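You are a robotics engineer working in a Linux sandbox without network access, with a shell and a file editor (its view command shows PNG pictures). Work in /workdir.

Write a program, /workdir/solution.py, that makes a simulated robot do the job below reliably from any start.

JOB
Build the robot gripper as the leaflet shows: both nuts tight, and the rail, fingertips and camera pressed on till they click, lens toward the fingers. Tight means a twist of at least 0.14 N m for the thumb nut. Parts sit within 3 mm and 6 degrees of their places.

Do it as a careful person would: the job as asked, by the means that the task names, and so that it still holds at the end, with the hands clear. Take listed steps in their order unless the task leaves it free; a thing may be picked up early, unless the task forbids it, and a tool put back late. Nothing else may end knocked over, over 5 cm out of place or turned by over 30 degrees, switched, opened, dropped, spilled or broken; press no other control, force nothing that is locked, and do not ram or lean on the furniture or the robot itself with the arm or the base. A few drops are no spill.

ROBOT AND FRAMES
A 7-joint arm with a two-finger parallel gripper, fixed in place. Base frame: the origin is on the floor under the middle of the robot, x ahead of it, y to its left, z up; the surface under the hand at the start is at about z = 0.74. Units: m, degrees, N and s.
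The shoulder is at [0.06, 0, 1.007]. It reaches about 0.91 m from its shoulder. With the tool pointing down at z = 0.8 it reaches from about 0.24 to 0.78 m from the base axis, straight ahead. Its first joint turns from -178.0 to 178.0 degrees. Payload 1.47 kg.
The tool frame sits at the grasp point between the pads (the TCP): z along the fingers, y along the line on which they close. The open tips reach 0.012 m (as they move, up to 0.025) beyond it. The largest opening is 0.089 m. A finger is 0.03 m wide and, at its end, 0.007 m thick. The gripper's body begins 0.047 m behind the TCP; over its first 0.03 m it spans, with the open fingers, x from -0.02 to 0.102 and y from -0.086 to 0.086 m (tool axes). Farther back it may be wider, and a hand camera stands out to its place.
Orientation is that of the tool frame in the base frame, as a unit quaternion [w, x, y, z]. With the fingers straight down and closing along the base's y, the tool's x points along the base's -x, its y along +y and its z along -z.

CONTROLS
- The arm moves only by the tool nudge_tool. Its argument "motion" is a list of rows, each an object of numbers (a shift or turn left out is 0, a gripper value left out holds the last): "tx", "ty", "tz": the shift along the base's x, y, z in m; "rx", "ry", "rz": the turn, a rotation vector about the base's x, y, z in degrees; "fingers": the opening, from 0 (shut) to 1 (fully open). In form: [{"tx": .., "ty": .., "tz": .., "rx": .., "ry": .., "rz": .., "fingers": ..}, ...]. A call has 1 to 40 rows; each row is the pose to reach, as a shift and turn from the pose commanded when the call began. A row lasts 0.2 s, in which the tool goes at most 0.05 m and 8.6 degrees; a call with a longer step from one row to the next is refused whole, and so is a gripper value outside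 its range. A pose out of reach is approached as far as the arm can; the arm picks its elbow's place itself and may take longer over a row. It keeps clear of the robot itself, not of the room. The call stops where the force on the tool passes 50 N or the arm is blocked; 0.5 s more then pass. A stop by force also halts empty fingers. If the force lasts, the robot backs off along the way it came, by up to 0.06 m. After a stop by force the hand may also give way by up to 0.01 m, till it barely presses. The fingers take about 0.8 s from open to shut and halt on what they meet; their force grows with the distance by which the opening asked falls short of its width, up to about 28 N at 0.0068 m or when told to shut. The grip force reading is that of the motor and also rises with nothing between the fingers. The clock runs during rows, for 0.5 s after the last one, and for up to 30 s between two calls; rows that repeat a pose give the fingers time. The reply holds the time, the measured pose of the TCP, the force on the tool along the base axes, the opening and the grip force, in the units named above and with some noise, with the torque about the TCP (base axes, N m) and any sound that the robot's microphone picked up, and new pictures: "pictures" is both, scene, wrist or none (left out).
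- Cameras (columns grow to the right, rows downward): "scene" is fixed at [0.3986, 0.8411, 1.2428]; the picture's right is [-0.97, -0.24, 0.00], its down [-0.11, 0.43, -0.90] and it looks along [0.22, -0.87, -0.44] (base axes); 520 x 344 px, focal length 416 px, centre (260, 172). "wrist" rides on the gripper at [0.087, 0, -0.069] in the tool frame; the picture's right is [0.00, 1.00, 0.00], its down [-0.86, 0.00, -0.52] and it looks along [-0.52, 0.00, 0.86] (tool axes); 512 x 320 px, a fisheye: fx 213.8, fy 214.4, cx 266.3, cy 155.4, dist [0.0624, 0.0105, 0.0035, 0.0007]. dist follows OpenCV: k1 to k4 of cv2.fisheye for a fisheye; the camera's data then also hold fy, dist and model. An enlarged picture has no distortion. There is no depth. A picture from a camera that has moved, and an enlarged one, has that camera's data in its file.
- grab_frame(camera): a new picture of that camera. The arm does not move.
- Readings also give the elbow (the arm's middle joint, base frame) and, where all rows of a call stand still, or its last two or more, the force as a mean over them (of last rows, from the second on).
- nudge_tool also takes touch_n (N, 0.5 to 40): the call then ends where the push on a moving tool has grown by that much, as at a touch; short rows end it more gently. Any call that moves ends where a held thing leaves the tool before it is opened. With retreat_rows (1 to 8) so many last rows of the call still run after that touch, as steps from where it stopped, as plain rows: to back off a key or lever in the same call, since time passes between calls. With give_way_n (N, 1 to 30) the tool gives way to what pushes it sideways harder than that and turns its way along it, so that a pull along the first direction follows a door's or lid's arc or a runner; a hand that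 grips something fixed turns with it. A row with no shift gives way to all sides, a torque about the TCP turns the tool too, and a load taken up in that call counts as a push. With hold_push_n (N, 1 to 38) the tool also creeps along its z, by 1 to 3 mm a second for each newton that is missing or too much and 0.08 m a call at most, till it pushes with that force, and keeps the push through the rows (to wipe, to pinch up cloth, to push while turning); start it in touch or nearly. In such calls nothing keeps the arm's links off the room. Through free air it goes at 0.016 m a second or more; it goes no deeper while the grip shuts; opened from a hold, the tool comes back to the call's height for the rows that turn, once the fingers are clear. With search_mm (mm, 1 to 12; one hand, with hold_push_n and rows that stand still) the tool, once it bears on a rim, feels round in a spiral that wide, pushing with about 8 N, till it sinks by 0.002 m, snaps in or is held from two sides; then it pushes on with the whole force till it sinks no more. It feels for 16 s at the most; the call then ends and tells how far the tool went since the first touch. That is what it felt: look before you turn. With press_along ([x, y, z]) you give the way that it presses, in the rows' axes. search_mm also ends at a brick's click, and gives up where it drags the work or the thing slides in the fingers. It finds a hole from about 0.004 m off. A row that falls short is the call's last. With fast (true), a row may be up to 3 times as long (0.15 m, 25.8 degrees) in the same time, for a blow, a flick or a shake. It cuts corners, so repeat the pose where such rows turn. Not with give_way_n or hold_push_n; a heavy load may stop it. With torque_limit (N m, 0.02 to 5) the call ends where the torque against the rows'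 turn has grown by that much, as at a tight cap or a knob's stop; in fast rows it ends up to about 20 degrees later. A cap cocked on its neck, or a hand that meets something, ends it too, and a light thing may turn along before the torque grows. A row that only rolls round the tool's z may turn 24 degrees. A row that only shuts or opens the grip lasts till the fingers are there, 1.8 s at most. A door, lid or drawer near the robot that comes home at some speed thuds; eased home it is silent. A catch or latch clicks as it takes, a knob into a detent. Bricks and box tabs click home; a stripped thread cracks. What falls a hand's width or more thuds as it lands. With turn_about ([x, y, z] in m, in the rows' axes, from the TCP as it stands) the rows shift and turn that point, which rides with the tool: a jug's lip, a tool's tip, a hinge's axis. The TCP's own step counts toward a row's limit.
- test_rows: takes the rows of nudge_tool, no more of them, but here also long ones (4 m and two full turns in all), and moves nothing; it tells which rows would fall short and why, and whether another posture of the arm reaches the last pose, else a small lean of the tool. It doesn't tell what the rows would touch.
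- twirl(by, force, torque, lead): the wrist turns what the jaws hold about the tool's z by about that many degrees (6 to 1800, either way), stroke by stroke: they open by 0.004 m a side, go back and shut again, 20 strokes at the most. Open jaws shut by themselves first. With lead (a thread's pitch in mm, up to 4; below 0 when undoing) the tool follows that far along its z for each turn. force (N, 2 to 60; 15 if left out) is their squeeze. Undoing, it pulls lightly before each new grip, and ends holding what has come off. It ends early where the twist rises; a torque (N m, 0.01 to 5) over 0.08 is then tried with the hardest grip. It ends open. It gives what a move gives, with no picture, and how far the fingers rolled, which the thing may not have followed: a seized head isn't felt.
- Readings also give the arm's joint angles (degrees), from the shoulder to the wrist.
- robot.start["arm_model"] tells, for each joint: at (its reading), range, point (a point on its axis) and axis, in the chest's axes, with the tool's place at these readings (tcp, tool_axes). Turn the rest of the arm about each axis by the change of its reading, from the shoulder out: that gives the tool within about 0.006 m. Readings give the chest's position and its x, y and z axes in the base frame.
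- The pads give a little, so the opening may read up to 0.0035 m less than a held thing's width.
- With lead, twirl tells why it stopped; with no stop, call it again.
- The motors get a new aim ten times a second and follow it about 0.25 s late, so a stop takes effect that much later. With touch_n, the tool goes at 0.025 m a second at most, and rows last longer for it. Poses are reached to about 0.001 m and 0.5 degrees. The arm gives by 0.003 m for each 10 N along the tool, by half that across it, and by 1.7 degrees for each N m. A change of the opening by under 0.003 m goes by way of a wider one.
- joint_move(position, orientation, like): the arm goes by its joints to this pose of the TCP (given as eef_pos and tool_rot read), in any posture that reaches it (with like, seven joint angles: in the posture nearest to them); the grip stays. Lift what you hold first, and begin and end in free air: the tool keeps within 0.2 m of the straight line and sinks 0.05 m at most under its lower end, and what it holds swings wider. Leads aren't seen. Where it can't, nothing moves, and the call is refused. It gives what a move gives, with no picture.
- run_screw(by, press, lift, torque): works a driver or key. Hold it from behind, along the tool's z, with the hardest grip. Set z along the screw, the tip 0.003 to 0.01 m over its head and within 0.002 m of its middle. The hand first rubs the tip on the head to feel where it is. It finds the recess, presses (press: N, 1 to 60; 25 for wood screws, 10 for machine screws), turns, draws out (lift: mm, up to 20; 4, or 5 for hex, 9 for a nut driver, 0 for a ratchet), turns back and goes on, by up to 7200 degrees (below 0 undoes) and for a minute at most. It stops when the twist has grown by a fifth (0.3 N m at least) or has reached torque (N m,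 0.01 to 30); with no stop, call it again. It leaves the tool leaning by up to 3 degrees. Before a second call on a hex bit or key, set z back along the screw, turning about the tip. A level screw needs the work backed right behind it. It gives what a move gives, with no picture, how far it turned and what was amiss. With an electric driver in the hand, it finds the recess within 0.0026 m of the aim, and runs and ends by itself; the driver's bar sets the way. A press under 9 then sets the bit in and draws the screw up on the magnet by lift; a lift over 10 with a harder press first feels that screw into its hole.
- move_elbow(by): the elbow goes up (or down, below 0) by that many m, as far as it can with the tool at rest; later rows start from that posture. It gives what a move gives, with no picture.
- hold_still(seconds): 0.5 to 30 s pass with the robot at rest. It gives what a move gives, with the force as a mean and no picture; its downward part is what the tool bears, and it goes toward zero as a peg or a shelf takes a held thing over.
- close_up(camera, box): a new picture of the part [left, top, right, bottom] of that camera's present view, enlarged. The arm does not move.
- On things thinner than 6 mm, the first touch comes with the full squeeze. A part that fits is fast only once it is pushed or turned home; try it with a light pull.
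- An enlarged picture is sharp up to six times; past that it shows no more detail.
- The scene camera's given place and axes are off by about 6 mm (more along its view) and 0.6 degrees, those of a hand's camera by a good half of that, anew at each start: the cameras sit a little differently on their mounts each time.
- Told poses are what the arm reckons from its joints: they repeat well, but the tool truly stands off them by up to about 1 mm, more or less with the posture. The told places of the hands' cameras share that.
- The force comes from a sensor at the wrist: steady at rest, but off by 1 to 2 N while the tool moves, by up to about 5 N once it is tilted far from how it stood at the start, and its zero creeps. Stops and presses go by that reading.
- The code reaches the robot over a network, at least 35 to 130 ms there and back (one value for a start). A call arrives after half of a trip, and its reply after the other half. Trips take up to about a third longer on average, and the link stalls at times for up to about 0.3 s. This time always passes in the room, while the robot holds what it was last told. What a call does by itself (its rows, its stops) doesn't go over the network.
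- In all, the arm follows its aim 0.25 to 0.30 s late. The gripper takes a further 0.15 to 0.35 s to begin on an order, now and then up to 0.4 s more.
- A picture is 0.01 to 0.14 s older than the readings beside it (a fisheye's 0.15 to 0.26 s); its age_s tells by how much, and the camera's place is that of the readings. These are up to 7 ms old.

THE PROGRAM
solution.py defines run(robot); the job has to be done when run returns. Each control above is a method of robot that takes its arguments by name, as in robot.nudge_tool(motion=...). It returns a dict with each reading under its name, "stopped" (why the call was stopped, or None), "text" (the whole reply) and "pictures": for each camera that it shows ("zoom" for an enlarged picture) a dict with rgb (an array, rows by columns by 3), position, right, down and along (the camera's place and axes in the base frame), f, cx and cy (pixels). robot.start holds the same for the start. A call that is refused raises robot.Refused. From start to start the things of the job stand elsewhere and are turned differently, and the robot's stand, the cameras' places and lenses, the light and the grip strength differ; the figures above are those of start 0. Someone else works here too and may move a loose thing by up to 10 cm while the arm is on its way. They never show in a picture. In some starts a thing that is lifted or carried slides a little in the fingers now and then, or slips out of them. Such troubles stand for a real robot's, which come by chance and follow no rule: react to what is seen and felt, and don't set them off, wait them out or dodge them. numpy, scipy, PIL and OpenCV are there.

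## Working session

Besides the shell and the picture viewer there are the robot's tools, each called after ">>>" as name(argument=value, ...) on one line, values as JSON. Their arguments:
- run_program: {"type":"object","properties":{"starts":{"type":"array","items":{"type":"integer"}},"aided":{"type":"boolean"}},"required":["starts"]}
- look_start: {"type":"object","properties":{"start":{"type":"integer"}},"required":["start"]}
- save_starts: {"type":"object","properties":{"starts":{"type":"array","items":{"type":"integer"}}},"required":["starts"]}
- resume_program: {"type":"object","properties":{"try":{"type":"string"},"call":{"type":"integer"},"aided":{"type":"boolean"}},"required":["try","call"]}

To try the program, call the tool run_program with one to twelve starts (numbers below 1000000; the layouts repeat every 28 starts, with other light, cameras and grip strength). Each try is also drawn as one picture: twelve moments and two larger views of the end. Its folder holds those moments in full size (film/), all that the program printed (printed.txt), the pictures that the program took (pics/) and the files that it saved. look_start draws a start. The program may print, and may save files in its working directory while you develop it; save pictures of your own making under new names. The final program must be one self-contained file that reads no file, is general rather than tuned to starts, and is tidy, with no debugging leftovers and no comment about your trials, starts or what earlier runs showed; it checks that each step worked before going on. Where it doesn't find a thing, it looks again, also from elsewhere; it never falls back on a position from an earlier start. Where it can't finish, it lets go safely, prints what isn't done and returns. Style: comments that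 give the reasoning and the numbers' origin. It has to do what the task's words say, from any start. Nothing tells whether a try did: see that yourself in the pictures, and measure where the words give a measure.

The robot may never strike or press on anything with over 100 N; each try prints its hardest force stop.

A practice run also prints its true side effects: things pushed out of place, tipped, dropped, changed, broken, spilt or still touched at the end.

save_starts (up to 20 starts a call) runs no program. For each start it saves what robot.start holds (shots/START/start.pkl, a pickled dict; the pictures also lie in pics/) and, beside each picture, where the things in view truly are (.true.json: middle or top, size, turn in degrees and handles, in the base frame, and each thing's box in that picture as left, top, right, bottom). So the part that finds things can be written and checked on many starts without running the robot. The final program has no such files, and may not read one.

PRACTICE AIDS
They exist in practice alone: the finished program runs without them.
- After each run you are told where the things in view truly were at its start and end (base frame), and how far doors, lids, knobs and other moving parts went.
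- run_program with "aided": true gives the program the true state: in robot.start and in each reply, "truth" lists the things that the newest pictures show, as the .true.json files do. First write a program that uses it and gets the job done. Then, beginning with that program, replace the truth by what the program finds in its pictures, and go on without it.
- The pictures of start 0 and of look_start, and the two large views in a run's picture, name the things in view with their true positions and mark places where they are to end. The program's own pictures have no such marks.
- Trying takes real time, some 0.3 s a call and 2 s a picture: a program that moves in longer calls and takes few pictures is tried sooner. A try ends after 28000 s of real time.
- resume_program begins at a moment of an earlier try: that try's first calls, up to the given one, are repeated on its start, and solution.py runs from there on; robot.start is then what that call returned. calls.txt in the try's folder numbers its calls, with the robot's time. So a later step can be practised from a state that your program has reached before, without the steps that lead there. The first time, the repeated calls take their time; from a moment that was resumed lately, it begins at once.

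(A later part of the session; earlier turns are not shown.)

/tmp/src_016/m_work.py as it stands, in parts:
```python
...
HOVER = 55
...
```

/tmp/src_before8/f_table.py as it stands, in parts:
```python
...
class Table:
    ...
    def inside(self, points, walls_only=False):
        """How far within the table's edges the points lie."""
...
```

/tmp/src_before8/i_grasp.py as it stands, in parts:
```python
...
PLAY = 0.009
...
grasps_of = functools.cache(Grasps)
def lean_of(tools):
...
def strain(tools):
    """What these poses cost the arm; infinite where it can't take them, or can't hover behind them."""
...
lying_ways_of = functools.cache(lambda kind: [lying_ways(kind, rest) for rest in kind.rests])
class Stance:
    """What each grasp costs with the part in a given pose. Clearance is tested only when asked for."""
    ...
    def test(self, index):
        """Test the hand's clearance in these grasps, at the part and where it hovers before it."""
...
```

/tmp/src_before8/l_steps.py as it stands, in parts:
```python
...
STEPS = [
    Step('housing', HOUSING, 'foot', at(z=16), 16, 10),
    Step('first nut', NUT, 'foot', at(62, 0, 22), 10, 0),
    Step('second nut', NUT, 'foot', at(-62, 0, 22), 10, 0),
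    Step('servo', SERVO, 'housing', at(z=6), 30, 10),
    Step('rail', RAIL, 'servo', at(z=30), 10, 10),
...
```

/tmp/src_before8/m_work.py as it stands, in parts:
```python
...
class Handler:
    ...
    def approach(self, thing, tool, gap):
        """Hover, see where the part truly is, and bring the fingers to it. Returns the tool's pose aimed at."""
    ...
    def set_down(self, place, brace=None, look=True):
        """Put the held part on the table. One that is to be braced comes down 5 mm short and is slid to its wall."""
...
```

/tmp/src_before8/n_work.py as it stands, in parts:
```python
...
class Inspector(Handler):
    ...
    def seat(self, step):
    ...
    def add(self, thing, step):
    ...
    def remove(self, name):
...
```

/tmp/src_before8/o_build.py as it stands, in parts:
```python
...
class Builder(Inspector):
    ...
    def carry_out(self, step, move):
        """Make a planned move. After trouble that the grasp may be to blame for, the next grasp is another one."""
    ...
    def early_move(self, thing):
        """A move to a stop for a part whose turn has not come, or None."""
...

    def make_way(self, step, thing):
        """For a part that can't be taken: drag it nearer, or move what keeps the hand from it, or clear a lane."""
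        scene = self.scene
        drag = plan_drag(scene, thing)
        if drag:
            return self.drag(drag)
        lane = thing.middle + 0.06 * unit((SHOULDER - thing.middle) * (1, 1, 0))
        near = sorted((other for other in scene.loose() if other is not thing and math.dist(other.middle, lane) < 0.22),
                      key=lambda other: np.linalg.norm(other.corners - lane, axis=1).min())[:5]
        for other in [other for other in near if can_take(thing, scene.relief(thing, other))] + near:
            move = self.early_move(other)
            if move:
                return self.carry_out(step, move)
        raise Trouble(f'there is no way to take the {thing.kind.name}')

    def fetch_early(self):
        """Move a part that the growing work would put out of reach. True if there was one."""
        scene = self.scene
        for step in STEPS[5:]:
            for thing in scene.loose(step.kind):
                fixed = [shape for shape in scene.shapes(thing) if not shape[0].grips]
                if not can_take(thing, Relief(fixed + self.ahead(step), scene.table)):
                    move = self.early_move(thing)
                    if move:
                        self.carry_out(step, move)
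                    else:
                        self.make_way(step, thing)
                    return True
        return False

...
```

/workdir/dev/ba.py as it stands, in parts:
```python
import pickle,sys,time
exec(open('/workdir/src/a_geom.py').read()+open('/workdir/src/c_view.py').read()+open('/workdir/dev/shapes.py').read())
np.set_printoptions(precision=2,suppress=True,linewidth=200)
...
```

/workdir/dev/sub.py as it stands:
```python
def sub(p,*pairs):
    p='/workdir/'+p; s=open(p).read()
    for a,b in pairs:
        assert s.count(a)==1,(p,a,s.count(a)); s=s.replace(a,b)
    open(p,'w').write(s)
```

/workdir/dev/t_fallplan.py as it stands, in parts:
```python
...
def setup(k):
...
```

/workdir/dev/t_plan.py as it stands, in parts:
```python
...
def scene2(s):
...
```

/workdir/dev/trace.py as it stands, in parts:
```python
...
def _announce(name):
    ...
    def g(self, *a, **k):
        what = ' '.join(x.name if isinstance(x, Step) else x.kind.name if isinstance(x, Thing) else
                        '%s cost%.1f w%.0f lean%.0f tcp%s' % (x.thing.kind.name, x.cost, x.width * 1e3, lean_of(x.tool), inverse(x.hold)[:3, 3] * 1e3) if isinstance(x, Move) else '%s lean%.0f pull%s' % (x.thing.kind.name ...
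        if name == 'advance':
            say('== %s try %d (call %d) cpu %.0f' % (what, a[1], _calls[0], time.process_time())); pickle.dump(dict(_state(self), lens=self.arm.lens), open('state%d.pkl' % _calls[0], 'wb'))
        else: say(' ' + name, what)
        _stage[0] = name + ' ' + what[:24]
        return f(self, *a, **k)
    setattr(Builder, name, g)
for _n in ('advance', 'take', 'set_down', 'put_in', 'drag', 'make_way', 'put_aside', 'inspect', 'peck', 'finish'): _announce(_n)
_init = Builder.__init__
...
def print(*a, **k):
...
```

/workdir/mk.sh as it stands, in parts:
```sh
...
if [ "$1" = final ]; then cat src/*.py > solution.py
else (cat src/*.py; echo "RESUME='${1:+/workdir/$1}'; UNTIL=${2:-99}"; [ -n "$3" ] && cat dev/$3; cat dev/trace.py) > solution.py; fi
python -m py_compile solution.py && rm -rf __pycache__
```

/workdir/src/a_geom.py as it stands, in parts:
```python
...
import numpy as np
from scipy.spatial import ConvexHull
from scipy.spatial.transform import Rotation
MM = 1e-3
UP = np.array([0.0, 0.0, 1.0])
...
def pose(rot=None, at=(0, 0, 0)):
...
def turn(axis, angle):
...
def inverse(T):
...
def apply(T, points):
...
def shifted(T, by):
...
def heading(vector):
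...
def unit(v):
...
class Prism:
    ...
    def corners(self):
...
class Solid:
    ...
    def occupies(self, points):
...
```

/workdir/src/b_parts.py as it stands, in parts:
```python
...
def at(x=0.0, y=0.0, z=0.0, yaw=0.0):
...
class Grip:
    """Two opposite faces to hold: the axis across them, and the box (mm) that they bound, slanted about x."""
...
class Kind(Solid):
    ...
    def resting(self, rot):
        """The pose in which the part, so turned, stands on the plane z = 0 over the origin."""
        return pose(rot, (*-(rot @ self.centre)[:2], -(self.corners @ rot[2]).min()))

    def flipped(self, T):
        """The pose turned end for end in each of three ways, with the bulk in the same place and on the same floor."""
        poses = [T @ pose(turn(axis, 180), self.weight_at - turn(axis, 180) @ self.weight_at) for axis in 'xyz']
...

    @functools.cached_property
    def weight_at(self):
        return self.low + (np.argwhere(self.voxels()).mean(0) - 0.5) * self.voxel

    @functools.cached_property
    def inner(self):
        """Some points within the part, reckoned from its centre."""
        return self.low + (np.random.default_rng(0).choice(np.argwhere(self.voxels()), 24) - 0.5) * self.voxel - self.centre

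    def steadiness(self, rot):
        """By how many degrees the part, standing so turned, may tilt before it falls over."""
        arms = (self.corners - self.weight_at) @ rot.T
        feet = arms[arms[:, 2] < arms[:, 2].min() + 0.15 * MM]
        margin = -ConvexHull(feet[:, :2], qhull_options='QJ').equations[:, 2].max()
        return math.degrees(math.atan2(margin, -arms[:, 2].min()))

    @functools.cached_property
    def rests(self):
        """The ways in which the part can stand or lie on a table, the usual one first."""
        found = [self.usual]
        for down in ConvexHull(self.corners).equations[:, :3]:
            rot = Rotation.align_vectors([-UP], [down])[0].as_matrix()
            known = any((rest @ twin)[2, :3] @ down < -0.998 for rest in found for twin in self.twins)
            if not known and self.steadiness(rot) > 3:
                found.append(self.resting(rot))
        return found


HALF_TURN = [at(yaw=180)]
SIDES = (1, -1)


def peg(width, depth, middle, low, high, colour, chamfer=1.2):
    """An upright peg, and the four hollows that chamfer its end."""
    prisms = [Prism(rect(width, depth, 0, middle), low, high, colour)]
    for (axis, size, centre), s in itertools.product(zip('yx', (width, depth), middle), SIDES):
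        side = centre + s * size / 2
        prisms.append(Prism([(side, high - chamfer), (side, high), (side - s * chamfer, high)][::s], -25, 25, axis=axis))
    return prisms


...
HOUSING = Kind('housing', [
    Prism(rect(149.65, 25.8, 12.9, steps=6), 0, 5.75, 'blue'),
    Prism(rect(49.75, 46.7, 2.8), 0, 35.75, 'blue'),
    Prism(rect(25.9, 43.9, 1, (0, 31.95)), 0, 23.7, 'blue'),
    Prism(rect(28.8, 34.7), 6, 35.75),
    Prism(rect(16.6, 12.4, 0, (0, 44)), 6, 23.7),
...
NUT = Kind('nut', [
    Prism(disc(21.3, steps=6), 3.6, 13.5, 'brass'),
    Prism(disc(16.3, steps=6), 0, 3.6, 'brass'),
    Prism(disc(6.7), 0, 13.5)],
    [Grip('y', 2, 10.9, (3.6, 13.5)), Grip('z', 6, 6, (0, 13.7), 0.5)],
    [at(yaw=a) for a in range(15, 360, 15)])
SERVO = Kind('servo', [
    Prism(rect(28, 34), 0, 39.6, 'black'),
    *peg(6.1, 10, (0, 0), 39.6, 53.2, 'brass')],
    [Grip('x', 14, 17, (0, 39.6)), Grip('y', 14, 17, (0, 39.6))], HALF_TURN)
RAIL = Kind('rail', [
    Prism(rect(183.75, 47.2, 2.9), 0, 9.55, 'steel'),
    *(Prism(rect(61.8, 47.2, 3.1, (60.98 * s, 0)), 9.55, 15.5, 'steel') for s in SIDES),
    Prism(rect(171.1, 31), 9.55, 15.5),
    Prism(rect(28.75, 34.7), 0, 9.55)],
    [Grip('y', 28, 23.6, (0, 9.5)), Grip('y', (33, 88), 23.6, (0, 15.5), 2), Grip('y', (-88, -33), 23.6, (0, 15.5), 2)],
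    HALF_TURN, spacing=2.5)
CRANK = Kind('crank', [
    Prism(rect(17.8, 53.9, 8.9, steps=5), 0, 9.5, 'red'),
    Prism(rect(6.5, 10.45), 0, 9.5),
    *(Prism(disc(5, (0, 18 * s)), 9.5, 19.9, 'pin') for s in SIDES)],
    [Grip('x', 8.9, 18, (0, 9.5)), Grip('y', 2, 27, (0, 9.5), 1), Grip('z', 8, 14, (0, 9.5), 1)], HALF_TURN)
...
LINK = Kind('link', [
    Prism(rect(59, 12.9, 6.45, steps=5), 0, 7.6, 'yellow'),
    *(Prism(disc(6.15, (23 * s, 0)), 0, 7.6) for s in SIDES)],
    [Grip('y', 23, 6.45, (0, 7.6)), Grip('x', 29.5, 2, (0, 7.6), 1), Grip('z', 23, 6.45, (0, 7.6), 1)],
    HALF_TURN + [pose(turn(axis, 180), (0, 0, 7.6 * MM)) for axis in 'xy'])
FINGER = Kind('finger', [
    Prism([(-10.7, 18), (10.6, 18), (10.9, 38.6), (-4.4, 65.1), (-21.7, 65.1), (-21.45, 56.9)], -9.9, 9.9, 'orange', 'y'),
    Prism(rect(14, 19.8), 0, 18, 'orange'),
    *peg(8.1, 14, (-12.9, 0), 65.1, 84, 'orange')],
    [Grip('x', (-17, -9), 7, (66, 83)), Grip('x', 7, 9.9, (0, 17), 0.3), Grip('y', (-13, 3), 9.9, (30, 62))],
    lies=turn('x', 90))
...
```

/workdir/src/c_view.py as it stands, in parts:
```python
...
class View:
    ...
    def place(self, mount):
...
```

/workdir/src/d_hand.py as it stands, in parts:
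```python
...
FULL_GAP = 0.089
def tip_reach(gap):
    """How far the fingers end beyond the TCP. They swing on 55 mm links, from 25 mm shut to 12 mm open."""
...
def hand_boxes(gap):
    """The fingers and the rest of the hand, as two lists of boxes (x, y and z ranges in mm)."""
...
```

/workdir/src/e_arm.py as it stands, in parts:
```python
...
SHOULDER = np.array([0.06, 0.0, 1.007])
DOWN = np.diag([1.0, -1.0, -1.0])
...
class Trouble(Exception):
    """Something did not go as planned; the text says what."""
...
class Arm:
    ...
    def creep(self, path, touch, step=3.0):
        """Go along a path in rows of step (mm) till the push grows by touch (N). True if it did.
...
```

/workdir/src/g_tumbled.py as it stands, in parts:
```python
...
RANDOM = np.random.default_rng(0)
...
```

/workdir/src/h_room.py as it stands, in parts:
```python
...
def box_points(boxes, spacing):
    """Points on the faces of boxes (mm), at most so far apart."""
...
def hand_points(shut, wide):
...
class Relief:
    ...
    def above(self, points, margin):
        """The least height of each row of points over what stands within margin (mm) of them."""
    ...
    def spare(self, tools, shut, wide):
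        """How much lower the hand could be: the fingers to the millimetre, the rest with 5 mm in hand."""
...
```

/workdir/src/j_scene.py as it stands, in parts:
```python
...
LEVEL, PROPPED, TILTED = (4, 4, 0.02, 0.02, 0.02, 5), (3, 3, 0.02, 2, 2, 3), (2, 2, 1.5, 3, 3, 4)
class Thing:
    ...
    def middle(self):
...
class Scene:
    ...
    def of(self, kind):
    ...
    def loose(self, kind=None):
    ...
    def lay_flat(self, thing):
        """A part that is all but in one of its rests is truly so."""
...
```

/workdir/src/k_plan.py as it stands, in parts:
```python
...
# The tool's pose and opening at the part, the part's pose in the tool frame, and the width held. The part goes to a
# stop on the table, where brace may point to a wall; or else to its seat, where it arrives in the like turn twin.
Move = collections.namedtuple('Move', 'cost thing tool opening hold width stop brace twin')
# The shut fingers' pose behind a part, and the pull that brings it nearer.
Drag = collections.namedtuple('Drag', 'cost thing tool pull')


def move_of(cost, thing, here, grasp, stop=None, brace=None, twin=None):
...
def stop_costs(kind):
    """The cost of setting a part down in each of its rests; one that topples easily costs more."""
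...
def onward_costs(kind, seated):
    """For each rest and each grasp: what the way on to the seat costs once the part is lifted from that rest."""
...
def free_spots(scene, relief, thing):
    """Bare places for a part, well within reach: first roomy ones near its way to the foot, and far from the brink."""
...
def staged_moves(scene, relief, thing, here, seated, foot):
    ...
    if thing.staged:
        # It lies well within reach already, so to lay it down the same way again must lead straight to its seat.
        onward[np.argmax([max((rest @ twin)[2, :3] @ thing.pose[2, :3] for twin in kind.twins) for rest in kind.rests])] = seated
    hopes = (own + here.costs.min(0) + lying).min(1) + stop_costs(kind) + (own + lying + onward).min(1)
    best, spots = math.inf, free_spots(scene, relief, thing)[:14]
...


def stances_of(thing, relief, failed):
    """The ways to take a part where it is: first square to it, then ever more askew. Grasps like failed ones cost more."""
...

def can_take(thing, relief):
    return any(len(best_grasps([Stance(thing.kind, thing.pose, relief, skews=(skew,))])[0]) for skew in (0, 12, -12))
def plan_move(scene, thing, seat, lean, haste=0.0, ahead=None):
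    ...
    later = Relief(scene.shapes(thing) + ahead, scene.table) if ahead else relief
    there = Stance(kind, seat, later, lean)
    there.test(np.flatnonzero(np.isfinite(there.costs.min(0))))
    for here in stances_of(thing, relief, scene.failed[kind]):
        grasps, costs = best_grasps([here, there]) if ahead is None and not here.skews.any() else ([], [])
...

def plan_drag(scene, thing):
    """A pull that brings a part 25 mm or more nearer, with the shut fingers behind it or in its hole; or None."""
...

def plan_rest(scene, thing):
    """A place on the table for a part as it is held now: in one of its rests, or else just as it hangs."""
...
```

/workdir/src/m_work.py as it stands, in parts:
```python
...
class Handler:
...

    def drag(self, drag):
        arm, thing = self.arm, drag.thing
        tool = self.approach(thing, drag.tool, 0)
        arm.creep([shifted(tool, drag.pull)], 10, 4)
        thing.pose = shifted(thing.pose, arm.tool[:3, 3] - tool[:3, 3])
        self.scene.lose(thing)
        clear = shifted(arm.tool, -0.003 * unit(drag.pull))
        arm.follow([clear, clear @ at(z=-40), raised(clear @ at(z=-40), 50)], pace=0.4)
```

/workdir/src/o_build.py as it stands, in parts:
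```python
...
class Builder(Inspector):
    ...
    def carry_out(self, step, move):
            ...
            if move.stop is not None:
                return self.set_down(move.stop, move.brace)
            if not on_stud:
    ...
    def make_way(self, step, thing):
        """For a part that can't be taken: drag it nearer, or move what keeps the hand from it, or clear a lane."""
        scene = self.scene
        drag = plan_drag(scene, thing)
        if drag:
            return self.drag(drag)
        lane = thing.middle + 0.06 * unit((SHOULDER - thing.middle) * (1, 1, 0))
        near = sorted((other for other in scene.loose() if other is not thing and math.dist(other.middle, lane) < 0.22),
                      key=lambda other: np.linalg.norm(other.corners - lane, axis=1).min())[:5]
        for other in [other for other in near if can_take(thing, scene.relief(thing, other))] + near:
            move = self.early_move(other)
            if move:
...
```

```bash
cd /workdir/dev
python - <<'E'
from sub import sub
sub('src/b_parts.py',("Grip('y', (-88, -33), 23.6, (0, 15.5), 2)],\n    HALF_TURN, spacing=2.5)","Grip('y', (-88, -33), 23.6, (0, 15.5), 2),\n     Grip('z', 28, 23.6, (0, 9.5), 2)], HALF_TURN, spacing=2.5)"),
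('''    @functools.cached_property
    def rests(self):''','''    def rest_of(self, ups):
        """The number of the rest that is nearest to having these directions of the part upward."""
        return (ups @ np.array([(rest @ twin)[2, :3] for rest in self.rests for twin in self.twins]).T).argmax(-1) // len(self.twins)

    @functools.cached_property
    def rests(self):'''))
s=open('/workdir/src/k_plan.py').read()
i,j=s.index('def plan_drag'),s.index('def plan_rest')
s=s[:i]+'''@functools.cache
def basins(kind):
    """Directions of a part that may be upward as it is let go, the rest that it then rolls into, and the margin (degrees)."""
    ups = ends = unit(RANDOM.normal(size=(2500, 3)))
    arms = kind.weight_at - kind.corners
    for _ in range(150):
        # It rolls over its lowest corner, the way that lets its weight sink.
        arm = arms[(ends @ arms.T).argmax(1)]
        ends = unit(ends - 0.025 * unit(arm - (arm * ends).sum(1, keepdims=True) * ends))
    rests = kind.rest_of(ends)
    return ups, rests, np.degrees(np.arccos(np.where(rests == rests[:, None], -1, ups @ ups.T).max(1)))


def plan_tip(scene, thing, seat, lean):
    """A move that lets a part go aslant, just over the table, to roll into a better rest; or None.

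    It serves thin parts, which can't be set down cleanly by a leaning hand, and those that lean on other things.
    """
    kind, relief = thing.kind, scene.relief(thing)
    grasps, (ups, rests, margins) = grasps_of(kind), basins(kind)
    worth = (grasps.costs + lying_ways_of(kind) + onward_costs(kind, seated_stance(kind, seat, relief, lean).costs.min(0))).min(1)
    # A rest that leads nowhere is still the better, the nearer it is to the usual one.
    worth = np.minimum(worth, [40 - 10 * rest[2, :3] @ kind.usual[2, :3] for rest in kind.rests]) + stop_costs(kind)
    present = np.inf if thing.doubt is TILTED else worth[kind.rest_of(thing.pose[2, :3])]
    slants = [turn('y', -lean) @ turn('z', spin) @ DOWN for lean in (0, 20, 30, 40, 48, 55) for spin in range(0, 360, 45)]
    for here in stances_of(thing, relief, scene.failed[kind]):
        costs, options = grasps.costs + here.costs.min(0), []
        for grasp in [grasp for grasp in np.argsort(costs)[:1500:3] if costs[grasp] < np.inf]:
            rots = slants @ grasps.tools[grasp, :3, :3].T
            near = (rots[:, 2] @ ups.T).argmax(1)
            hand = np.vstack(hand_points(grasps.widths[grasp], min(FULL_GAP, grasps.widths[grasp] + PLAY)))
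            lows = [(rots[:, 2] @ points.T).min(1) for points in (kind.corners, apply(grasps.tools[grasp], hand))]
            fall = np.maximum(0, lows[0] - lows[1])
            cost = costs[grasp] + worth[rests[near]] + 400 * fall + (25 / margins[near]) ** 2
            options += [(cost[k], grasp, rots[k]) for k in np.flatnonzero((worth[rests[near]] < present) & (margins[near] > 9))]
        moves, spots = [], free_spots(scene, relief, thing)[:6]
        for (cost, grasp, rot), (count, spot) in itertools.product(sorted(options, key=lambda o: o[0])[:30], enumerate(spots)):
            places = np.array([pose(turn('z', yaw), spot) @ kind.resting(rot) for yaw in range(0, 360, 30)])
            tools, width = places @ grasps.tools[grasp], grasps.widths[grasp]
            total = cost + strain(tools) + 0.25 * count + 400 * np.maximum(0, -relief.spare(tools, width, width + PLAY))
            moves.append(move_of(total.min(), thing, here, grasp, places[total.argmin()])._replace(aslant=True))
        if any(move.cost < np.inf for move in moves):
            return min(moves, key=lambda move: move.cost)
    return None


def push_ways(scene, thing, relief):
    """The straight ways on which a part could slide to a better place: direction, and what each 3 mm would gain."""
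    marks, body = np.arange(0, 0.16, 0.003)[:, None], apply(thing.pose, thing.kind.points[::3])
    fixed = np.vstack([apply(other.pose, other.kind.points[::3]) for other in scene.things if other not in scene.loose()])
    fixed = KDTree(fixed[fixed[:, 2] > body[:, 2].min() + 0.008, :2])
    for angle in heading(thing.middle - SHOULDER) + np.arange(0, 360, 15):
        way = turn('z', angle)[:, 0]
        places = thing.middle + marks * way
        # With the tool upright the arm reaches 0.72 m from its shoulder; to 0.65 m is near enough.
        badness = np.maximum(0, np.linalg.norm((places - SHOULDER)[:, :2], axis=1) - 0.65)
        badness += np.maximum(0, 0.06 - fixed.query(places[:, :2])[0]) + np.maximum(0, 0.08 - scene.table.inside(places))
        # It keeps clear of things on its way, but may touch one at first.
        heights = [relief.above(body + (marks * way)[:, None], margin) for margin in (1, 8)]
        free = (heights[0] > min(0, heights[0][0]) - 0.002) & (heights[1] > min(0, heights[1][0]) - 0.002)
        yield way, (badness[0] - badness)[:np.argmin(np.r_[free, False])]


def plan_push(scene, thing):
    """A push with the shut fingers, behind a part or in its hole, that brings it nearer or into the open; or None."""
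    kind, relief = thing.kind, scene.relief(thing)
    weight, floor = apply(thing.pose, kind.weight_at), thing.corners[:, 2].min()
    fingers = box_points([np.add(box, [(-2, 2), (-2, 2), (0, -1.5)]) for box in hand_boxes(0)[0]], 3)
    # Each stance of the hand has the lowest corner of its fingers at the part's centre of weight.
    rots = np.array([turn('z', heading(weight - SHOULDER) + yaw) @ turn('y', -lean) @ turn('z', spin) @ DOWN
                     for yaw in range(0, 360, 15) for lean in (0, 15, 30, 38, 46, 54) for spin in (0, 180)[:1 + (lean > 0)]])
    stances = np.array([pose(rot, weight - rot @ (-0.016 * np.sign(round(rot[2, 0], 3)), 0, tip_reach(0))) for rot in rots])
    options = [(cost + 60 * abs(aside) + 100 * (height - floor) - 60 * gains.max(), stance, way, gains, aside, height)
               for way, gains in push_ways(scene, thing, relief) if gains.max() > 0.012
               for stance, cost in zip(stances, strain(stances)) if cost < np.inf
               for aside in (0, 0.4 * kind.radius, -0.4 * kind.radius) for height in (floor + 0.0025, weight[2] + 0.002)]
    marks, best = np.arange(0, 0.16, 0.003)[:, None], Push(np.inf, thing, None, None)
    for hope, stance, way, gains, aside, height in sorted(options, key=lambda option: option[0])[:8000]:
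        if hope > best.cost:
            break
        first = shifted(stance, aside * np.cross(UP, way) + (height - weight[2]) * UP)
        touched = kind.occupies(apply(inverse(thing.pose), apply(first, fingers) - (marks[:40] * way)[:, None])).any(1)
        tool = shifted(first, -marks[touched.argmin()] * way)
        # The fingers must stand clear of the part, and meet it within 15 mm.
        meets = kind.occupies(apply(inverse(thing.pose), apply(tool, fingers) + 0.015 * way)).any()
        if meets and relief.spare(np.array([tool, tool @ at(z=-HOVER)]), 0, 0).min() > MM:
            tools = np.array([shifted(tool, step) for step in marks[:len(gains)] * way])
            free = np.isfinite(strain(tools)) & (relief.spare(tools, 0, 0) > MM)
            gained = np.r_[0, gains[:np.argmin(np.r_[free, False])]]
            cost = hope + 60 * (gains.max() - gained.max())
            if gained.max() > 0.012 and cost < best.cost:
                best = Push(cost, thing, tool, marks[gained.argmax() - 1] * way)
    return best if best.cost < np.inf else None


'''+s[j:]
open('/workdir/src/k_plan.py','w').write(s)
sub('src/k_plan.py',('''# stop on the table, where brace may point to a wall; or else to its seat, where it arrives in the like turn twin.
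Move = collections.namedtuple('Move', 'cost thing tool opening hold width stop brace twin')
# The shut fingers' pose behind a part, and the pull that brings it nearer.
Drag = collections.namedtuple('Drag', 'cost thing tool pull')
''','''# stop on the table, where brace may point to a wall or it may be let go aslant; or else to its seat, where it arrives
# in the like turn twin.
Move = collections.namedtuple('Move', 'cost thing tool opening hold width stop brace twin aslant', defaults=[False])
# The shut fingers' pose behind a part, and their way from there.
Push = collections.namedtuple('Push', 'cost thing tool way')
'''),('''        onward[np.argmax([max((rest @ twin)[2, :3] @ thing.pose[2, :3] for twin in kind.twins) for rest in kind.rests])] = seated
''','''        onward[kind.rest_of(thing.pose[2, :3])] = seated
'''),('''def can_take(thing, relief):''','''def seated_stance(kind, seat, relief, lean):
    there = Stance(kind, seat, relief, lean)
    there.test(np.flatnonzero(np.isfinite(there.costs.min(0))))
    return there


def can_take(thing, relief):'''),('''    there = Stance(kind, seat, later, lean)
    there.test(np.flatnonzero(np.isfinite(there.costs.min(0))))
''','''    there = seated_stance(kind, seat, later, lean)
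'''))
sub('src/a_geom.py',("import ConvexHull","import ConvexHull, KDTree"))
sub('src/m_work.py',('''    def drag(self, drag):
        arm, thing = self.arm, drag.thing
        tool = self.approach(thing, drag.tool, 0)
        arm.creep([shifted(tool, drag.pull)], 10, 4)
''','''    def push(self, push):
        """Slide a part along with the shut fingers. It may turn or tumble as it goes, so it is then sought anew."""
        arm, thing = self.arm, push.thing
        tool = self.approach(thing, push.tool, 0)
        arm.creep([shifted(tool, push.way)], 5, 2.5)
'''),("unit(drag.pull)","unit(push.way)"))
sub('src/o_build.py',("self.set_down(move.stop, move.brace)","self.set_down(move.stop, move.brace, look=not move.aslant)"),
('''        """For a part that can't be taken: drag it nearer, or move what keeps the hand from it, or clear a lane."""
        scene = self.scene
        drag = plan_drag(scene, thing)
        if drag:
            return self.drag(drag)
''','''        """For a part that has no way to its seat: tip it over, push it, or move what keeps the hand from it."""
        scene = self.scene
        tip = plan_tip(scene, thing, self.seat(step), step.lean)
        if tip:
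            return self.carry_out(step, tip)
        push = plan_push(scene, thing)
        if push:
            return self.push(push)
'''),('''        for other in [other for other in near if can_take(thing, scene.relief(thing, other))] + near:
''','''        blocking = [other for other in near if can_take(thing, scene.relief(thing, other))]
        for other in blocking + [other for other in near if not other.staged]:
'''))
sub('dev/trace.py',("x.pull * 1e3) if isinstance(x, Drag)","x.way * 1e3) if isinstance(x, Push)"),("'put_in', 'drag',","'put_in', 'push',"))
E
cat t_plan.py; cat > t_x.py <<'E'
from t_fallplan import *
def show(m,kind):
    if not m: return None
    ups,rests,margins=basins(kind); n=(m.stop[2,:3]@ups.T).argmax(); tool=m.stop@inverse(m.hold)
    return 'cost %.1f w%.0f lean %.0f -> lean %.0f (side %.0f) rest %d margin %.0f up %s'%(m.cost,m.width*1e3,lean_of(m.tool),lean_of(tool),math.degrees(math.asin(abs(tool[2,1]))),rests[n],margins[n],m.stop[2,:3].round(2))
for k in (9,7,15):
    b,th,step=setup(k); sc=b.scene; kind=th.kind; sc.lay_flat(th)
    t0=time.time(); m=plan_tip(sc,th,b.seat(step),step.lean); print(k,'tip %.0fs'%(time.time()-t0),show(m,kind))
    t0=time.time(); p=plan_push(sc,th); print('   push %.0fs'%(time.time()-t0),p and (round(p.cost,1),lean_of(p.tool).round(),p.way*1e3,(p.tool[:3,3]-th.middle)*1e3))
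b,th,step=setup(9); sc=b.scene; sc.things.remove(th); spot=free_spots(sc,sc.relief(),th)[3]
for kind,rs in ((CRANK,(1,2,3)),(NUT,(1,2,3)),(LINK,(1,)),(FINGER,(1,)),(RAIL,(1,)),(HOUSING,(3,))):
    step=next(s for s in STEPS if s.kind is kind)
    for r in rs:
      for yaw in (0,70):
        th=Thing(kind,pose(turn('z',yaw),spot)@kind.rests[r]); sc.things.append(th); keep=sc.things
        sc.things=[t for t in sc.things if t is th or t.kind is not kind and not (t.built and t.kind in (RAIL,SERVO) and kind is NUT) and (t.built or math.dist(t.middle,th.middle)>.15)]
        t0=time.time(); m=plan_tip(sc,th,b.seat(step),step.lean); print(kind.name,r,'tip %.0fs'%(time.time()-t0),show(m,kind),flush=True)
        sc.things=keep; sc.things.remove(th)
E
python t_x.py
```

```text
from t_bad import *
def scene2(s):
    sc,real=scene_of(s)
    if real:
        L,V=views_of(s); g=green_of(V); scans=[Scan(v,g,FULL_GAP) for v in V]
        sc.things=[Thing(LEAFLET,T) for T in leaflet_places(scans)]; sc.detect(scans,False)
    return sc
def show(T):
    n=polar(T); return 'r%.2f L%2.0f roll%4.0f'%(n[1],lean_of(T),n[5])
class Dry(Builder):
    def __init__(self,sc): self.scene=sc; self.built={}; self.out=[]; sc.search=lambda:None
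    def take(self,m):
        self.m=m
        if verbose: print('  ',m.thing.kind.name,'cost %.1f'%m.cost,'w%.0f'%(m.width*1e3),'pick',show(m.tool),'tcp',inverse(m.hold)[:3,3]*1e3,'stop %s %s'%(show(m.stop@inverse(m.hold)),m.stop[2,:3]) if m.stop is not None else '')
    def set_down(self,p,brace=None):
        m=self.m; m.thing.pose=p; m.thing.staged=True; self.out.append(m.thing.kind.name+('S' if m.opening>m.width+PLAY+1e-4 else '')+('|' if brace is not None else '^' if p[2,2]>.99 and m.thing.kind in(FINGER,POST) else '>'))
    def screw(self,st): pass
    def let_go(self): pass
    def inspect(self,*a,**k): pass
    def put_in(self,st,twin):
        t=self.m.thing; t.pose=self.seat(st); L=lean_of(t.pose@twin@inverse(self.m.hold))
        self.out.append('%s%s'%(st.kind.name[0].upper(),'%.0f'%L if L>6 else ''))
    def drag(self,d):
        d.thing.pose=shifted(d.thing.pose,d.pull-.009*unit(d.pull)); self.out.append('DRAG-%s(%.0f %s)'%(d.thing.kind.name,np.linalg.norm(d.pull)*1e3,show(d.tool)))
verbose=os.environ.get('V')
if __name__=='__main__':
  for s in map(int,sys.argv[1:]):
    sc=scene2(s); t0=time.time(); b=Dry(sc); b.find_missing(None)
    for st in STEPS:
        if not [t for t in sc.loose() if t.kind is st.kind]:
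            th=Thing(st.kind,b.seat(st)); sc.things.append(th); th.built=True; b.built[st.name]=th; continue
        for tries in range(8):
            try: b.advance(st,tries)
            except Trouble as e: b.out.append('!!'+str(e)); break
            if st.name in b.built: break
        if st.name not in b.built: b.out.append('FAIL'); break
    print(s,'%.0fs'%(time.time()-t0),' '.join(b.out),flush=True)
9 tip 1s cost 15.6 w10 lean 35 -> lean 48 (side 48) rest 0 margin 18 up [0.65 0.17 0.74]
   push 0s (np.float64(-1.3), np.float64(0.0), array([-51.15,  17.3 ,   0.  ]), array([29.53, -7.82, 19.61]))
7 tip 1s cost 13.7 w10 lean 28 -> lean 48 (side 48) rest 0 margin 22 up [ 0.61 -0.28  0.74]
   push 1s (np.float64(-1.1), np.float64(0.0), array([18.23, 57.16,  0.  ]), array([  9.14, -21.7 ,  16.28]))
15 tip 1s None
   push 20s None
crank 1 tip 1s cost 10.3 w54 lean 15 -> lean 30 (side 0) rest 0 margin 16 up [ 0.71 -0.    0.71]
crank 1 tip 1s cost 11.4 w54 lean 5 -> lean 40 (side 0) rest 0 margin 16 up [ 0.71 -0.    0.71]
crank 2 tip 1s cost 15.0 w10 lean 33 -> lean 48 (side 48) rest 0 margin 18 up [0.66 0.12 0.74]
crank 2 tip 1s cost 14.7 w10 lean 33 -> lean 48 (side 48) rest 0 margin 20 up [-0.66  0.12  0.74]
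crank 3 tip 1s cost 54.6 w18 lean 0 -> lean 30 (side 30) rest 2 margin 24 up [-0.5   0.   -0.87]
crank 3 tip 1s cost 54.6 w18 lean 0 -> lean 30 (side 30) rest 2 margin 24 up [-0.5   0.   -0.87]
nut 1 tip 4s cost 12.0 w22 lean 12 -> lean 40 (side 0) rest 0 margin 12 up [-0.64  0.    0.77]
nut 1 tip 3s cost 10.9 w22 lean 12 -> lean 48 (side 0) rest 0 margin 18 up [-0.53  0.    0.85]
nut 2 tip 1s cost 27.9 w22 lean 55 -> lean 20 (side 0) rest 1 margin 17 up [ 0.97 -0.   -0.26]
nut 2 tip 1s cost 28.0 w22 lean 55 -> lean 20 (side 0) rest 1 margin 17 up [ 0.97 -0.   -0.26]
nut 3 tip 5s cost 6.4 w22 lean 8 -> lean 30 (side 0) rest 0 margin 30 up [0.34 0.   0.94]
nut 3 tip 4s cost 6.4 w22 lean 8 -> lean 30 (side 0) rest 0 margin 30 up [0.34 0.   0.94]
link 1 tip 1s cost 11.9 w59 lean 5 -> lean 48 (side 0) rest 0 margin 22 up [0.  0.6 0.8]
link 1 tip 1s cost 11.8 w59 lean 5 -> lean 48 (side 0) rest 0 margin 23 up [-0.  -0.6 -0.8]
finger 1 tip 1s cost 20.0 w20 lean 9 -> lean 48 (side 48) rest 3 margin 17 up [-0.65 -0.74 -0.17]
finger 1 tip 1s cost 20.0 w20 lean 21 -> lean 48 (side 48) rest 3 margin 21 up [-0.47 -0.74 -0.47]
rail 1 tip 1s cost 11.0 w10 lean 0 -> lean 48 (side 48) rest 0 margin 28 up [-0.   -0.67  0.74]
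rail 1 tip 1s cost 10.9 w10 lean 0 -> lean 48 (side 48) rest 0 margin 28 up [-0.   -0.67  0.74]
housing 3 tip 2s None
housing 3 tip 0s None
```

```bash
cd /workdir/dev && python - <<'E'
from sub import sub
s=open('/workdir/src/k_plan.py').read()
i,j=s.index('def plan_push'),s.index('def plan_rest')
s=s[:i]+'''def push_stances(thing, relief):
    """Free poses of the shut hand, with their costs, that have its lowest edge at a part's middle or at one of its ends."""
    weight, floor = apply(thing.pose, thing.kind.weight_at), thing.corners[:, 2].min()
    end = max(thing.corners - weight, key=lambda arm: math.hypot(*arm[:2]))
    rots = np.array([turn('z', heading(weight - SHOULDER) + yaw) @ turn('y', -lean) @ turn('z', spin) @ DOWN
                     for yaw, lean in itertools.product(range(0, 360, 15), (0, 15, 30, 38, 46, 54))
                     for spin in ((0, 90, 180, -90) if lean else (0,))])
    lowest = np.c_[np.sign(rots[:, 2, :2].round(3)) * (-0.016, -0.007), np.full(len(rots), tip_reach(0))]
    for share, height in itertools.product((0, 0.85, -0.85), (floor + 0.0025, weight[2] + 0.002)):
        tools = np.array([pose(rot, np.r_[(weight + share * end)[:2], height] - rot @ edge) for rot, edge in zip(rots, lowest)])
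        costs = strain(tools) + abs(share) + 100 * (height - floor) + 3 * np.abs(rots[:, 2, 1])
        free = np.isfinite(costs) & (relief.spare(tools, 0, 0) > MM)
        yield from zip(costs[free], tools[free])


def plan_push(scene, thing):
    """A push with the shut fingers, behind a part or in its hole, that brings it nearer or into the open; or None."""
    relief, best = scene.relief(thing), Push(np.inf, thing, None, None)
    fingers = box_points([np.add(box, [(-2, 2), (-2, 2), (0, -1.5)]) for box in hand_boxes(0)[0]], 3)
    ways = [(way, gains) for way, gains in push_ways(scene, thing, relief) if gains.max() > LEAST_GAIN]
    options = [(cost - 60 * gains.max(), first, way, gains) for cost, first in push_stances(thing, relief) for way, gains in ways]
    for hope, first, way, gains in sorted(options, key=lambda option: option[0])[:6000]:
        if hope > best.cost:
            break
        points = apply(first, fingers) - (MARKS[:40] * way)[:, None]
        touched = thing.kind.occupies(apply(inverse(thing.pose), points)).any(1)
        tool = shifted(first, -MARKS[touched.argmin()] * way)
        # The fingers must stand clear of the part, and meet it within 15 mm.
        meets = thing.kind.occupies(apply(inverse(thing.pose), apply(tool, fingers) + 0.015 * way)).any()
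        if meets and relief.spare(np.array([tool, tool @ at(z=-HOVER)]), 0, 0).min() > MM:
            tools = np.array([shifted(tool, step) for step in MARKS[:len(gains)] * way])
            free = np.isfinite(strain(tools)) & (relief.spare(tools, 0, 0) > MM)
            gained = gains * np.cumprod(free)
            cost = hope + 60 * (gains.max() - gained.max())
            if gained.max() > LEAST_GAIN and cost < best.cost:
                best = Push(cost, thing, tool, (MARKS[gained.argmax()] + 0.005 * free.all()) * way)
    return best if best.cost < np.inf else None


'''+s[j:]
s=s.replace('''def push_ways(scene, thing, relief):
    """The straight ways on which a part could slide to a better place: direction, and what each 3 mm would gain."""
    marks, body = np.arange(0, 0.16, 0.003)[:, None], apply(thing.pose, thing.kind.points[::3])
''','''# The lengths that a push may have, and by how much it must better a part's place.
MARKS, LEAST_GAIN = np.arange(0, 0.16, 0.003)[:, None], 0.015


def push_ways(scene, thing, relief):
    """The directions in which a part could slide, each with what its place would gain at the marks along it."""
    body = apply(thing.pose, thing.kind.points[::3])
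''').replace("thing.middle + marks * way","thing.middle + MARKS * way").replace("body + (marks * way)","body + (MARKS * way)")
s=s.replace("(MARKS[gained.argmax()] + 0.005 * free.all()) * way","MARKS[gained.argmax()] * way")
open('/workdir/src/k_plan.py','w').write(s)
sub('dev/t_plan.py',("def set_down(self,p,brace=None):","def set_down(self,p,brace=None,look=True):"),
('''    def drag(self,d):
        d.thing.pose=shifted(d.thing.pose,d.pull-.009*unit(d.pull)); self.out.append('DRAG-%s(%.0f %s)'%(d.thing.kind.name,np.linalg.norm(d.pull)*1e3,show(d.tool)))''',
'''    def push(self,d):
        d.thing.pose=shifted(d.thing.pose,d.way-.005*unit(d.way)); self.out.append('PUSH-%s(%.0f veer%.0f %s)'%(d.thing.kind.name,np.linalg.norm(d.way)*1e3,(heading(d.way)-heading(d.thing.middle-SHOULDER))%360-180,show(d.tool)))'''))
E
sed -i '/^b,th,step=setup(9); sc=b.scene; sc.things.remove/,$d' t_x.py; python t_x.py; (python t_plan.py $(seq 0 2 27) > /tmp/o1 2>&1 & python t_plan.py $(seq 1 2 27) > /tmp/o2 2>&1; wait); sort -n /tmp/o1 /tmp/o2
```

```text
9 tip 1s cost 15.6 w10 lean 35 -> lean 48 (side 48) rest 0 margin 18 up [0.65 0.17 0.74]
   push 0s (np.float64(-1.3), np.float64(0.0), array([-51.15,  17.3 ,   0.  ]), array([29.53, -7.82, 19.61]))
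7 tip 1s cost 13.7 w10 lean 28 -> lean 48 (side 48) rest 0 margin 22 up [ 0.61 -0.28  0.74]
   push 0s (np.float64(-1.0), np.float64(0.0), array([18.23, 57.16,  0.  ]), array([ 17.2 , -19.84,  16.28]))
15 tip 1s None
   push 0s (np.float64(3.8), np.float64(38.0), array([-14.51, 110.05,   0.  ]), array([-13.31, -39.88,  25.78]))
0 21s H N N S R crankS> C S S L L F50 F45 F F10 P C
1 24s H N nut> N S R10 C S S L L F50 finger> F50 F fingertip> F P C
2 19s H N N S R10 C S S L L10 finger| F finger| F F F P C
3 20s H N N S R C S S L L finger> F35 finger> F50 F F P C
4 24s H N nut> N servo> S R C S S L L finger| F finger> F50 F F post| P C
5 22s H N N S R C S S L L F45 finger> finger| F F F P C
6 25s H N nut> N servo> S PUSH-rail(99 veer-17 r0.82 L30 roll  -0) R C S S10 L L F35 finger> F50 F F post| P C
7 22s H N N S R C S S10 L link> L finger| F F50 F F P C
8 21s H N N S rail> R C S S L L finger| F finger> F50 F F P C
9 21s H nut> N nut> N S R C S S L L F45 finger> F50 F F P10 C
10 22s H N N S R10 C S S L L finger| F finger> F50 F fingertip> F P C
11 26s H N nut> N S R C S S L post> link> L F45 finger> F50 F F post| P C
12 20s H N N S R10 C S S L L finger> F35 finger> F50 F F P10 C
13 20s H N N S R C S S L L10 finger| F finger> F50 F fingertip> F P C
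14 17s H10 N nut> N S10 R C S S L L F40 finger> F35 F F P
15 22s H N N servo> S R C S S L L F45 finger> F50 F F post| P
16 20s H N N S R C S S10 L L finger| F finger> F50 F F P20
17 19s H N N S R10 C S S L L finger| F finger> F50 F P C
18 21s H N N servo> S R C S S L L F35 F50 F F post| P
19 15s H N N S R C S S10 L L F35 finger> F50 F F10 P
20 22s H N nut> N S PUSH-rail(159 veer-18 r0.82 L30 roll  -0) R C S S L link> L finger> F35 finger> F50 F F post| P
21 18s H N N S R C S slider> S L L finger| F F50 F F P15
22 19s H10 N N S R C S S L L finger| F F50 F F P
23 24s H N nut> N servo> S R C S S L L finger| F PUSH-finger(159 veer-86 r0.81 L46 roll -46) finger> F50 F F P
24 21s H10 N N servo> S PUSH-rail(75 veer0 r0.85 L46 roll  15) rail> R C S S10 L L finger| F F35 F F P
25 20s H N N servo> S R C S S L link> L F35 finger| F F F P10
26 20s H N N S R C S slider> S L10 link> L finger| F finger> F50 F F10 post| P
27 21s H N N S R10 C S S L L F35 finger> F50 F F P
```

```bash
cd /workdir/dev && cat t_map.py | head -20; python t_map.py 23; cat > t_x.py <<'E'
from t_plan import *
sc=scene2(23)
for th in sc.of(FINGER):
    print(th.middle, math.dist(th.middle[:2],SHOULDER[:2]), sc.table.inside(th.middle), can_take(th,sc.relief(th)))
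    for way,g in push_ways(sc,th,sc.relief(th)): print('  %.0f len %d gain %.0f'%((heading(way)-heading(th.middle-SHOULDER))%360-180,len(g)*3,g.max()*1e3),end=';')
    print()
E
python t_x.py
```

```text
from t_plan import *
def topview(sc,title):
    S=420; im=np.full((int(1.0*S),int(1.9*S),3),255,np.uint8)
    P=lambda p:np.c_[(0.95-p[:,1])*S,(1.0-p[:,0])*S].astype(np.int32)
    n,o=sc.table.normals,sc.table.offsets
    c=np.array([np.linalg.solve(n[[k,k-1]],o[[k,k-1]]) for k in range(4)]); cv2.fillConvexPoly(im,P(c),(200,230,200))
    for r in (.72,.8,.88): cv2.circle(im,tuple(P(SHOULDER[None])[0]),int(r*S),(150,150,150),1)
    for t in sc.things:
        for pr in t.kind.prisms:
            if pr.colour: cv2.fillConvexPoly(im,cv2.convexHull(P(apply(t.pose,pr.corners()))),(90,90,90) if t.kind is not LEAFLET else (220,220,250))
        cv2.putText(im,t.kind.name[:4],tuple(P(t.middle[None])[0]),0,.4,(0,0,255),1)
    cv2.putText(im,title,(5,20),0,.7,(0,0,0),2); return im
if __name__=='__main__':
    ims=[topview(scene2(int(s)),s) for s in sys.argv[1:]]
    while len(ims)%2: ims.append(ims[0]*0)
    cv2.imwrite('/tmp/a.png',np.vstack([np.hstack(ims[k:k+2]) for k in range(0,len(ims),2)]))
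[ 0.38 -0.17  0.75] 0.36323683733894613 0.17099997675377146 True
  -180 len 57 gain 0;  -165 len 57 gain 0;  -150 len 60 gain 0;  -135 len 69 gain 0;  -120 len 87 gain 0;  -105 len 147 gain 0;  -90 len 111 gain 0;  -75 len 123 gain 0;  -60 len 162 gain 0;  -45 len 162 gain 0;  -30 len 162 gain 0;  -15 len 162 gain 0;  0 len 162 gain 0;  15 len 162 gain 0;  30 len 162 gain 0;  45 len 162 gain 0;  60 len 162 gain 0;  75 len 162 gain 0;  90 len 162 gain 0;  105 len 162 gain 0;  120 len 162 gain 0;  135 len 150 gain 0;  150 len 105 gain 0;  165 len 102 gain 0;
[ 0.81 -0.26  0.75] 0.7921647555906536 0.21999997138923377 False
  -180 len 162 gain 0;  -165 len 162 gain 0;  -150 len 162 gain 0;  -135 len 162 gain 0;  -120 len 162 gain 0;  -105 len 162 gain 0;  -90 len 162 gain 0;  -75 len 162 gain 26;  -60 len 69 gain 15;  -45 len 39 gain 8;  -30 len 27 gain 4;  -15 len 24 gain 2;  0 len 24 gain 1;  15 len 24 gain 0;  30 len 30 gain 0;  45 len 36 gain 0;  60 len 162 gain 67;  75 len 162 gain 26;  90 len 162 gain 0;  105 len 162 gain 0;  120 len 162 gain 0;  135 len 162 gain 0;  150 len 162 gain 0;  165 len 162 gain 0;
```

View /tmp/a.png

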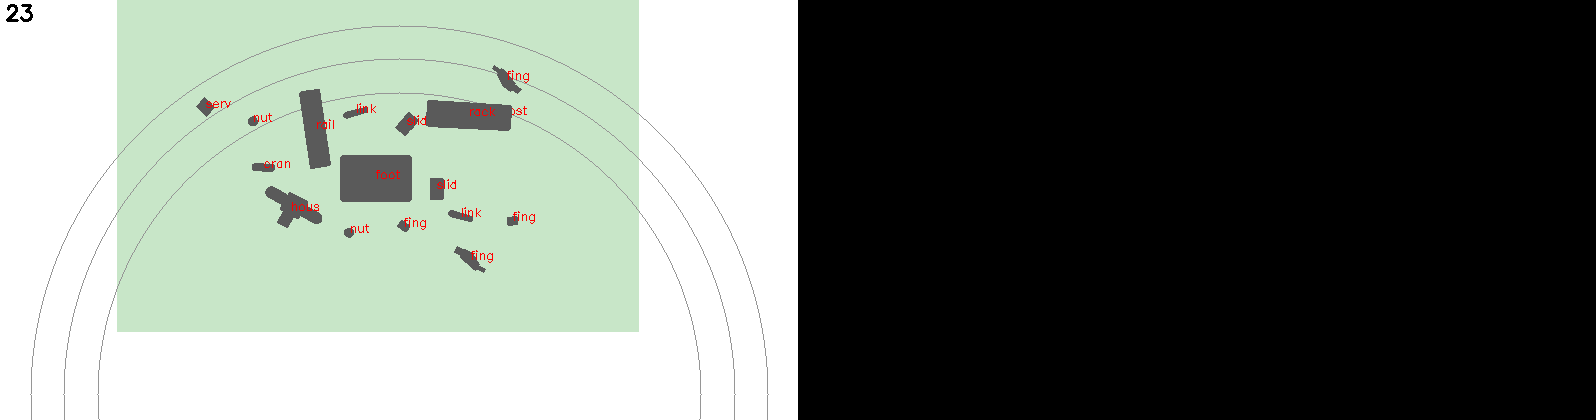

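```bash
cd /workdir/dev && python - <<'E'
s=open('/workdir/src/o_build.py').read()
i,j=s.index('    def make_way'),s.index('    def fetch_early')
s=s[:i]+'''    def make_way(self, step, thing):
        """For a part that has no way to its seat: tip it over, move what is in the way, push it, or clear a lane."""
        scene = self.scene
        lane = thing.middle + 0.06 * unit((SHOULDER - thing.middle) * (1, 1, 0))
        near = sorted((other for other in scene.loose() if other is not thing and math.dist(other.middle, lane) < 0.22),
                      key=lambda other: np.linalg.norm(other.corners - lane, axis=1).min())[:5]
        barred = not can_take(thing, scene.relief(thing))

        def plans():
            yield plan_tip(scene, thing, self.seat(step), step.lean)
            yield from (self.early_move(other) for other in near if barred and can_take(thing, scene.relief(thing, other)))
            yield plan_push(scene, thing)
            yield from (self.early_move(other) for other in near if not other.staged)

        plan = next(filter(None, plans()), None)
        if plan is None:
            raise Trouble(f'there is no way to take the {thing.kind.name}')
        return self.push(plan) if isinstance(plan, Push) else self.carry_out(step, plan)

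'''+s[j:]
open('/workdir/src/o_build.py','w').write(s)
E
(python t_plan.py 6 23 > /tmp/o1 2>&1 & python t_plan.py 20 24 11 > /tmp/o2 2>&1; wait); sort -n /tmp/o1 /tmp/o2; cat t_det2.py; (python t_det2.py $(seq 0 2 13) > /tmp/o1 2>&1 & python t_det2.py $(seq 1 2 13) > /tmp/o2 2>&1; wait); sort -n /tmp/o1 /tmp/o2 | cut -c1-200
```

```text
6 30s H N nut> N servo> S PUSH-rail(99 veer-17 r0.82 L30 roll  -0) R C S S10 L L F35 finger> F50 F F post| P C
11 24s H N nut> N S R C S S L post> link> L F45 finger> F50 F F post| P C
20 29s H N nut> N S PUSH-rail(159 veer-18 r0.82 L30 roll  -0) R C S S L link> L finger> F35 finger> F50 F F post| P
23 25s H N nut> N servo> S R C S S L L finger| F post> fingerS> F50 F F post| P
24 21s H10 N N servo> S PUSH-rail(75 veer0 r0.85 L46 roll  15) rail> R C S S10 L L finger| F F35 F F P
from t_bad import *
import t_fit
G=t_fit.__dict__
for s in map(int,sys.argv[1:]):
    sc,_=scene_of(s); L,V=views_of(s); tr=[true_pose(t) for t in truth(s) if t['name'] in NAMES]
    g=green_of(V); scans=[Scan(v,g,FULL_GAP) for v in V]
    rec=[]; orig=G['sightings']
    def spy(scans,kind,*a):
        f=orig(scans,kind,*a); rec.extend((kind,m,T) for m,T in f); return f
    G['sightings']=spy
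    sc.things=[Thing(LEAFLET,T) for T in leaflet_places(scans)]; t0=time.time(); sc.detect(scans,False); G['sightings']=orig
    good,bad=[],[]
    for k,m,T in rec:
        c=[X for kk,X in tr if kk is k]
        ok=any(apart(k,T,X)<.006 for X in c) or (len(c)<KIT[k] and any(t.pose is T for t in sc.things))
        (good if ok else bad).append((round(m,2),k.name))
    print(s,len(V),'%.0fs'%(time.time()-t0),'missing',[k.name for k in sc.missing()],'low',sorted(good)[:3],'false',sorted(bad)[::-1][:3],flush=True)
    ims=globals().setdefault('ims',[])
    for k,m,T in rec:
        c=[X for kk,X in tr if kk is k]
        if m>.5 and not any(t.pose is T for t in sc.things):
            j=int(np.argmin([np.abs(v.project(apply(T,k.centre))-256).max() for v in V])); im=img(L[j]['pic']); draw(im,V[j],[(k,T)],r=6)
            u=np.clip(V[j].project(apply(T,k.centre)),80,432).astype(int); im=cv2.resize(im[u[1]-80:u[1]+80,u[0]-80:u[0]+80],None,fx=2,fy=2)
            cv2.putText(im,'%d %s %.2f in%.3f'%(s,k.name,m,sc.table.inside(T[:3,3])),(5,25),0,.6,(0,255,255),2); ims.append(im)
if ims: sheet(ims,5)
0 8 4s missing [] low [(0.77, 'rail'), (0.78, 'nut'), (0.8, 'servo')] false [(0.62, 'camera'), (0.62, 'camera'), (0.52, 'slider')]
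1 7 4s missing [] low [(0.76, 'servo'), (0.85, 'rail'), (0.88, 'nut')] false [(0.72, 'camera'), (0.61, 'camera'), (0.51, 'slider')]
2 7 4s missing [] low [(0.88, 'servo'), (0.91, 'finger'), (0.91, 'nut')] false [(0.67, 'camera'), (0.61, 'camera'), (0.57, 'slider')]
3 10 5s missing [] low [(0.77, 'rail'), (0.82, 'camera'), (0.83, 'link')] false [(0.79, 'camera'), (0.72, 'camera'), (0.34, 'slider')]
4 13 6s missing [] low [(0.78, 'rail'), (0.87, 'servo'), (0.92, 'link')] false [(0.65, 'camera'), (0.62, 'camera'), (0.49, 'slider')]
5 12 6s missing [] low [(0.88, 'foot'), (0.88, 'servo'), (0.89, 'finger')] false [(0.68, 'camera'), (0.64, 'camera'), (0.48, 'slider')]
6 6 3s missing [] low [(np.float64(0.78), 'foot'), (0.84, 'link'), (0.85, 'rail')] false [(0.62, 'camera'), (0.62, 'camera'), (0.49, 'slider')]
7 7 4s missing [] low [(0.83, 'nut'), (0.87, 'foot'), (np.float64(0.88), 'fingertip')] false [(0.69, 'camera'), (0.65, 'camera'), (0.51, 'slider')]
8 7 4s missing [] low [(0.64, 'foot'), (0.87, 'servo'), (0.88, 'nut')] false [(0.81, 'camera'), (0.75, 'camera'), (0.44, 'camera')]
9 13 6s missing [] low [(0.79, 'nut'), (0.8, 'rail'), (0.85, 'link')] false [(0.63, 'camera'), (0.59, 'camera'), (0.48, 'slider')]
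10 7 3s missing [] low [(0.85, 'nut'), (0.86, 'foot'), (0.86, 'servo')] false [(0.74, 'camera'), (0.63, 'slider'), (0.57, 'camera')]
11 9 4s missing [] low [(0.82, 'nut'), (0.84, 'crank'), (0.87, 'servo')] false [(0.62, 'camera'), (0.6, 'camera'), (0.46, 'slider')]
12 8 4s missing [] low [(0.8, 'rail'), (0.91, 'foot'), (0.92, 'servo')] false [(0.71, 'camera'), (0.6, 'camera'), (0.37, 'slider')]
13 7 3s missing [] low [(0.87, 'fingertip'), (0.9, 'nut'), (0.9, 'rail')] false [(0.73, 'camera'), (0.59, 'slider')]
```

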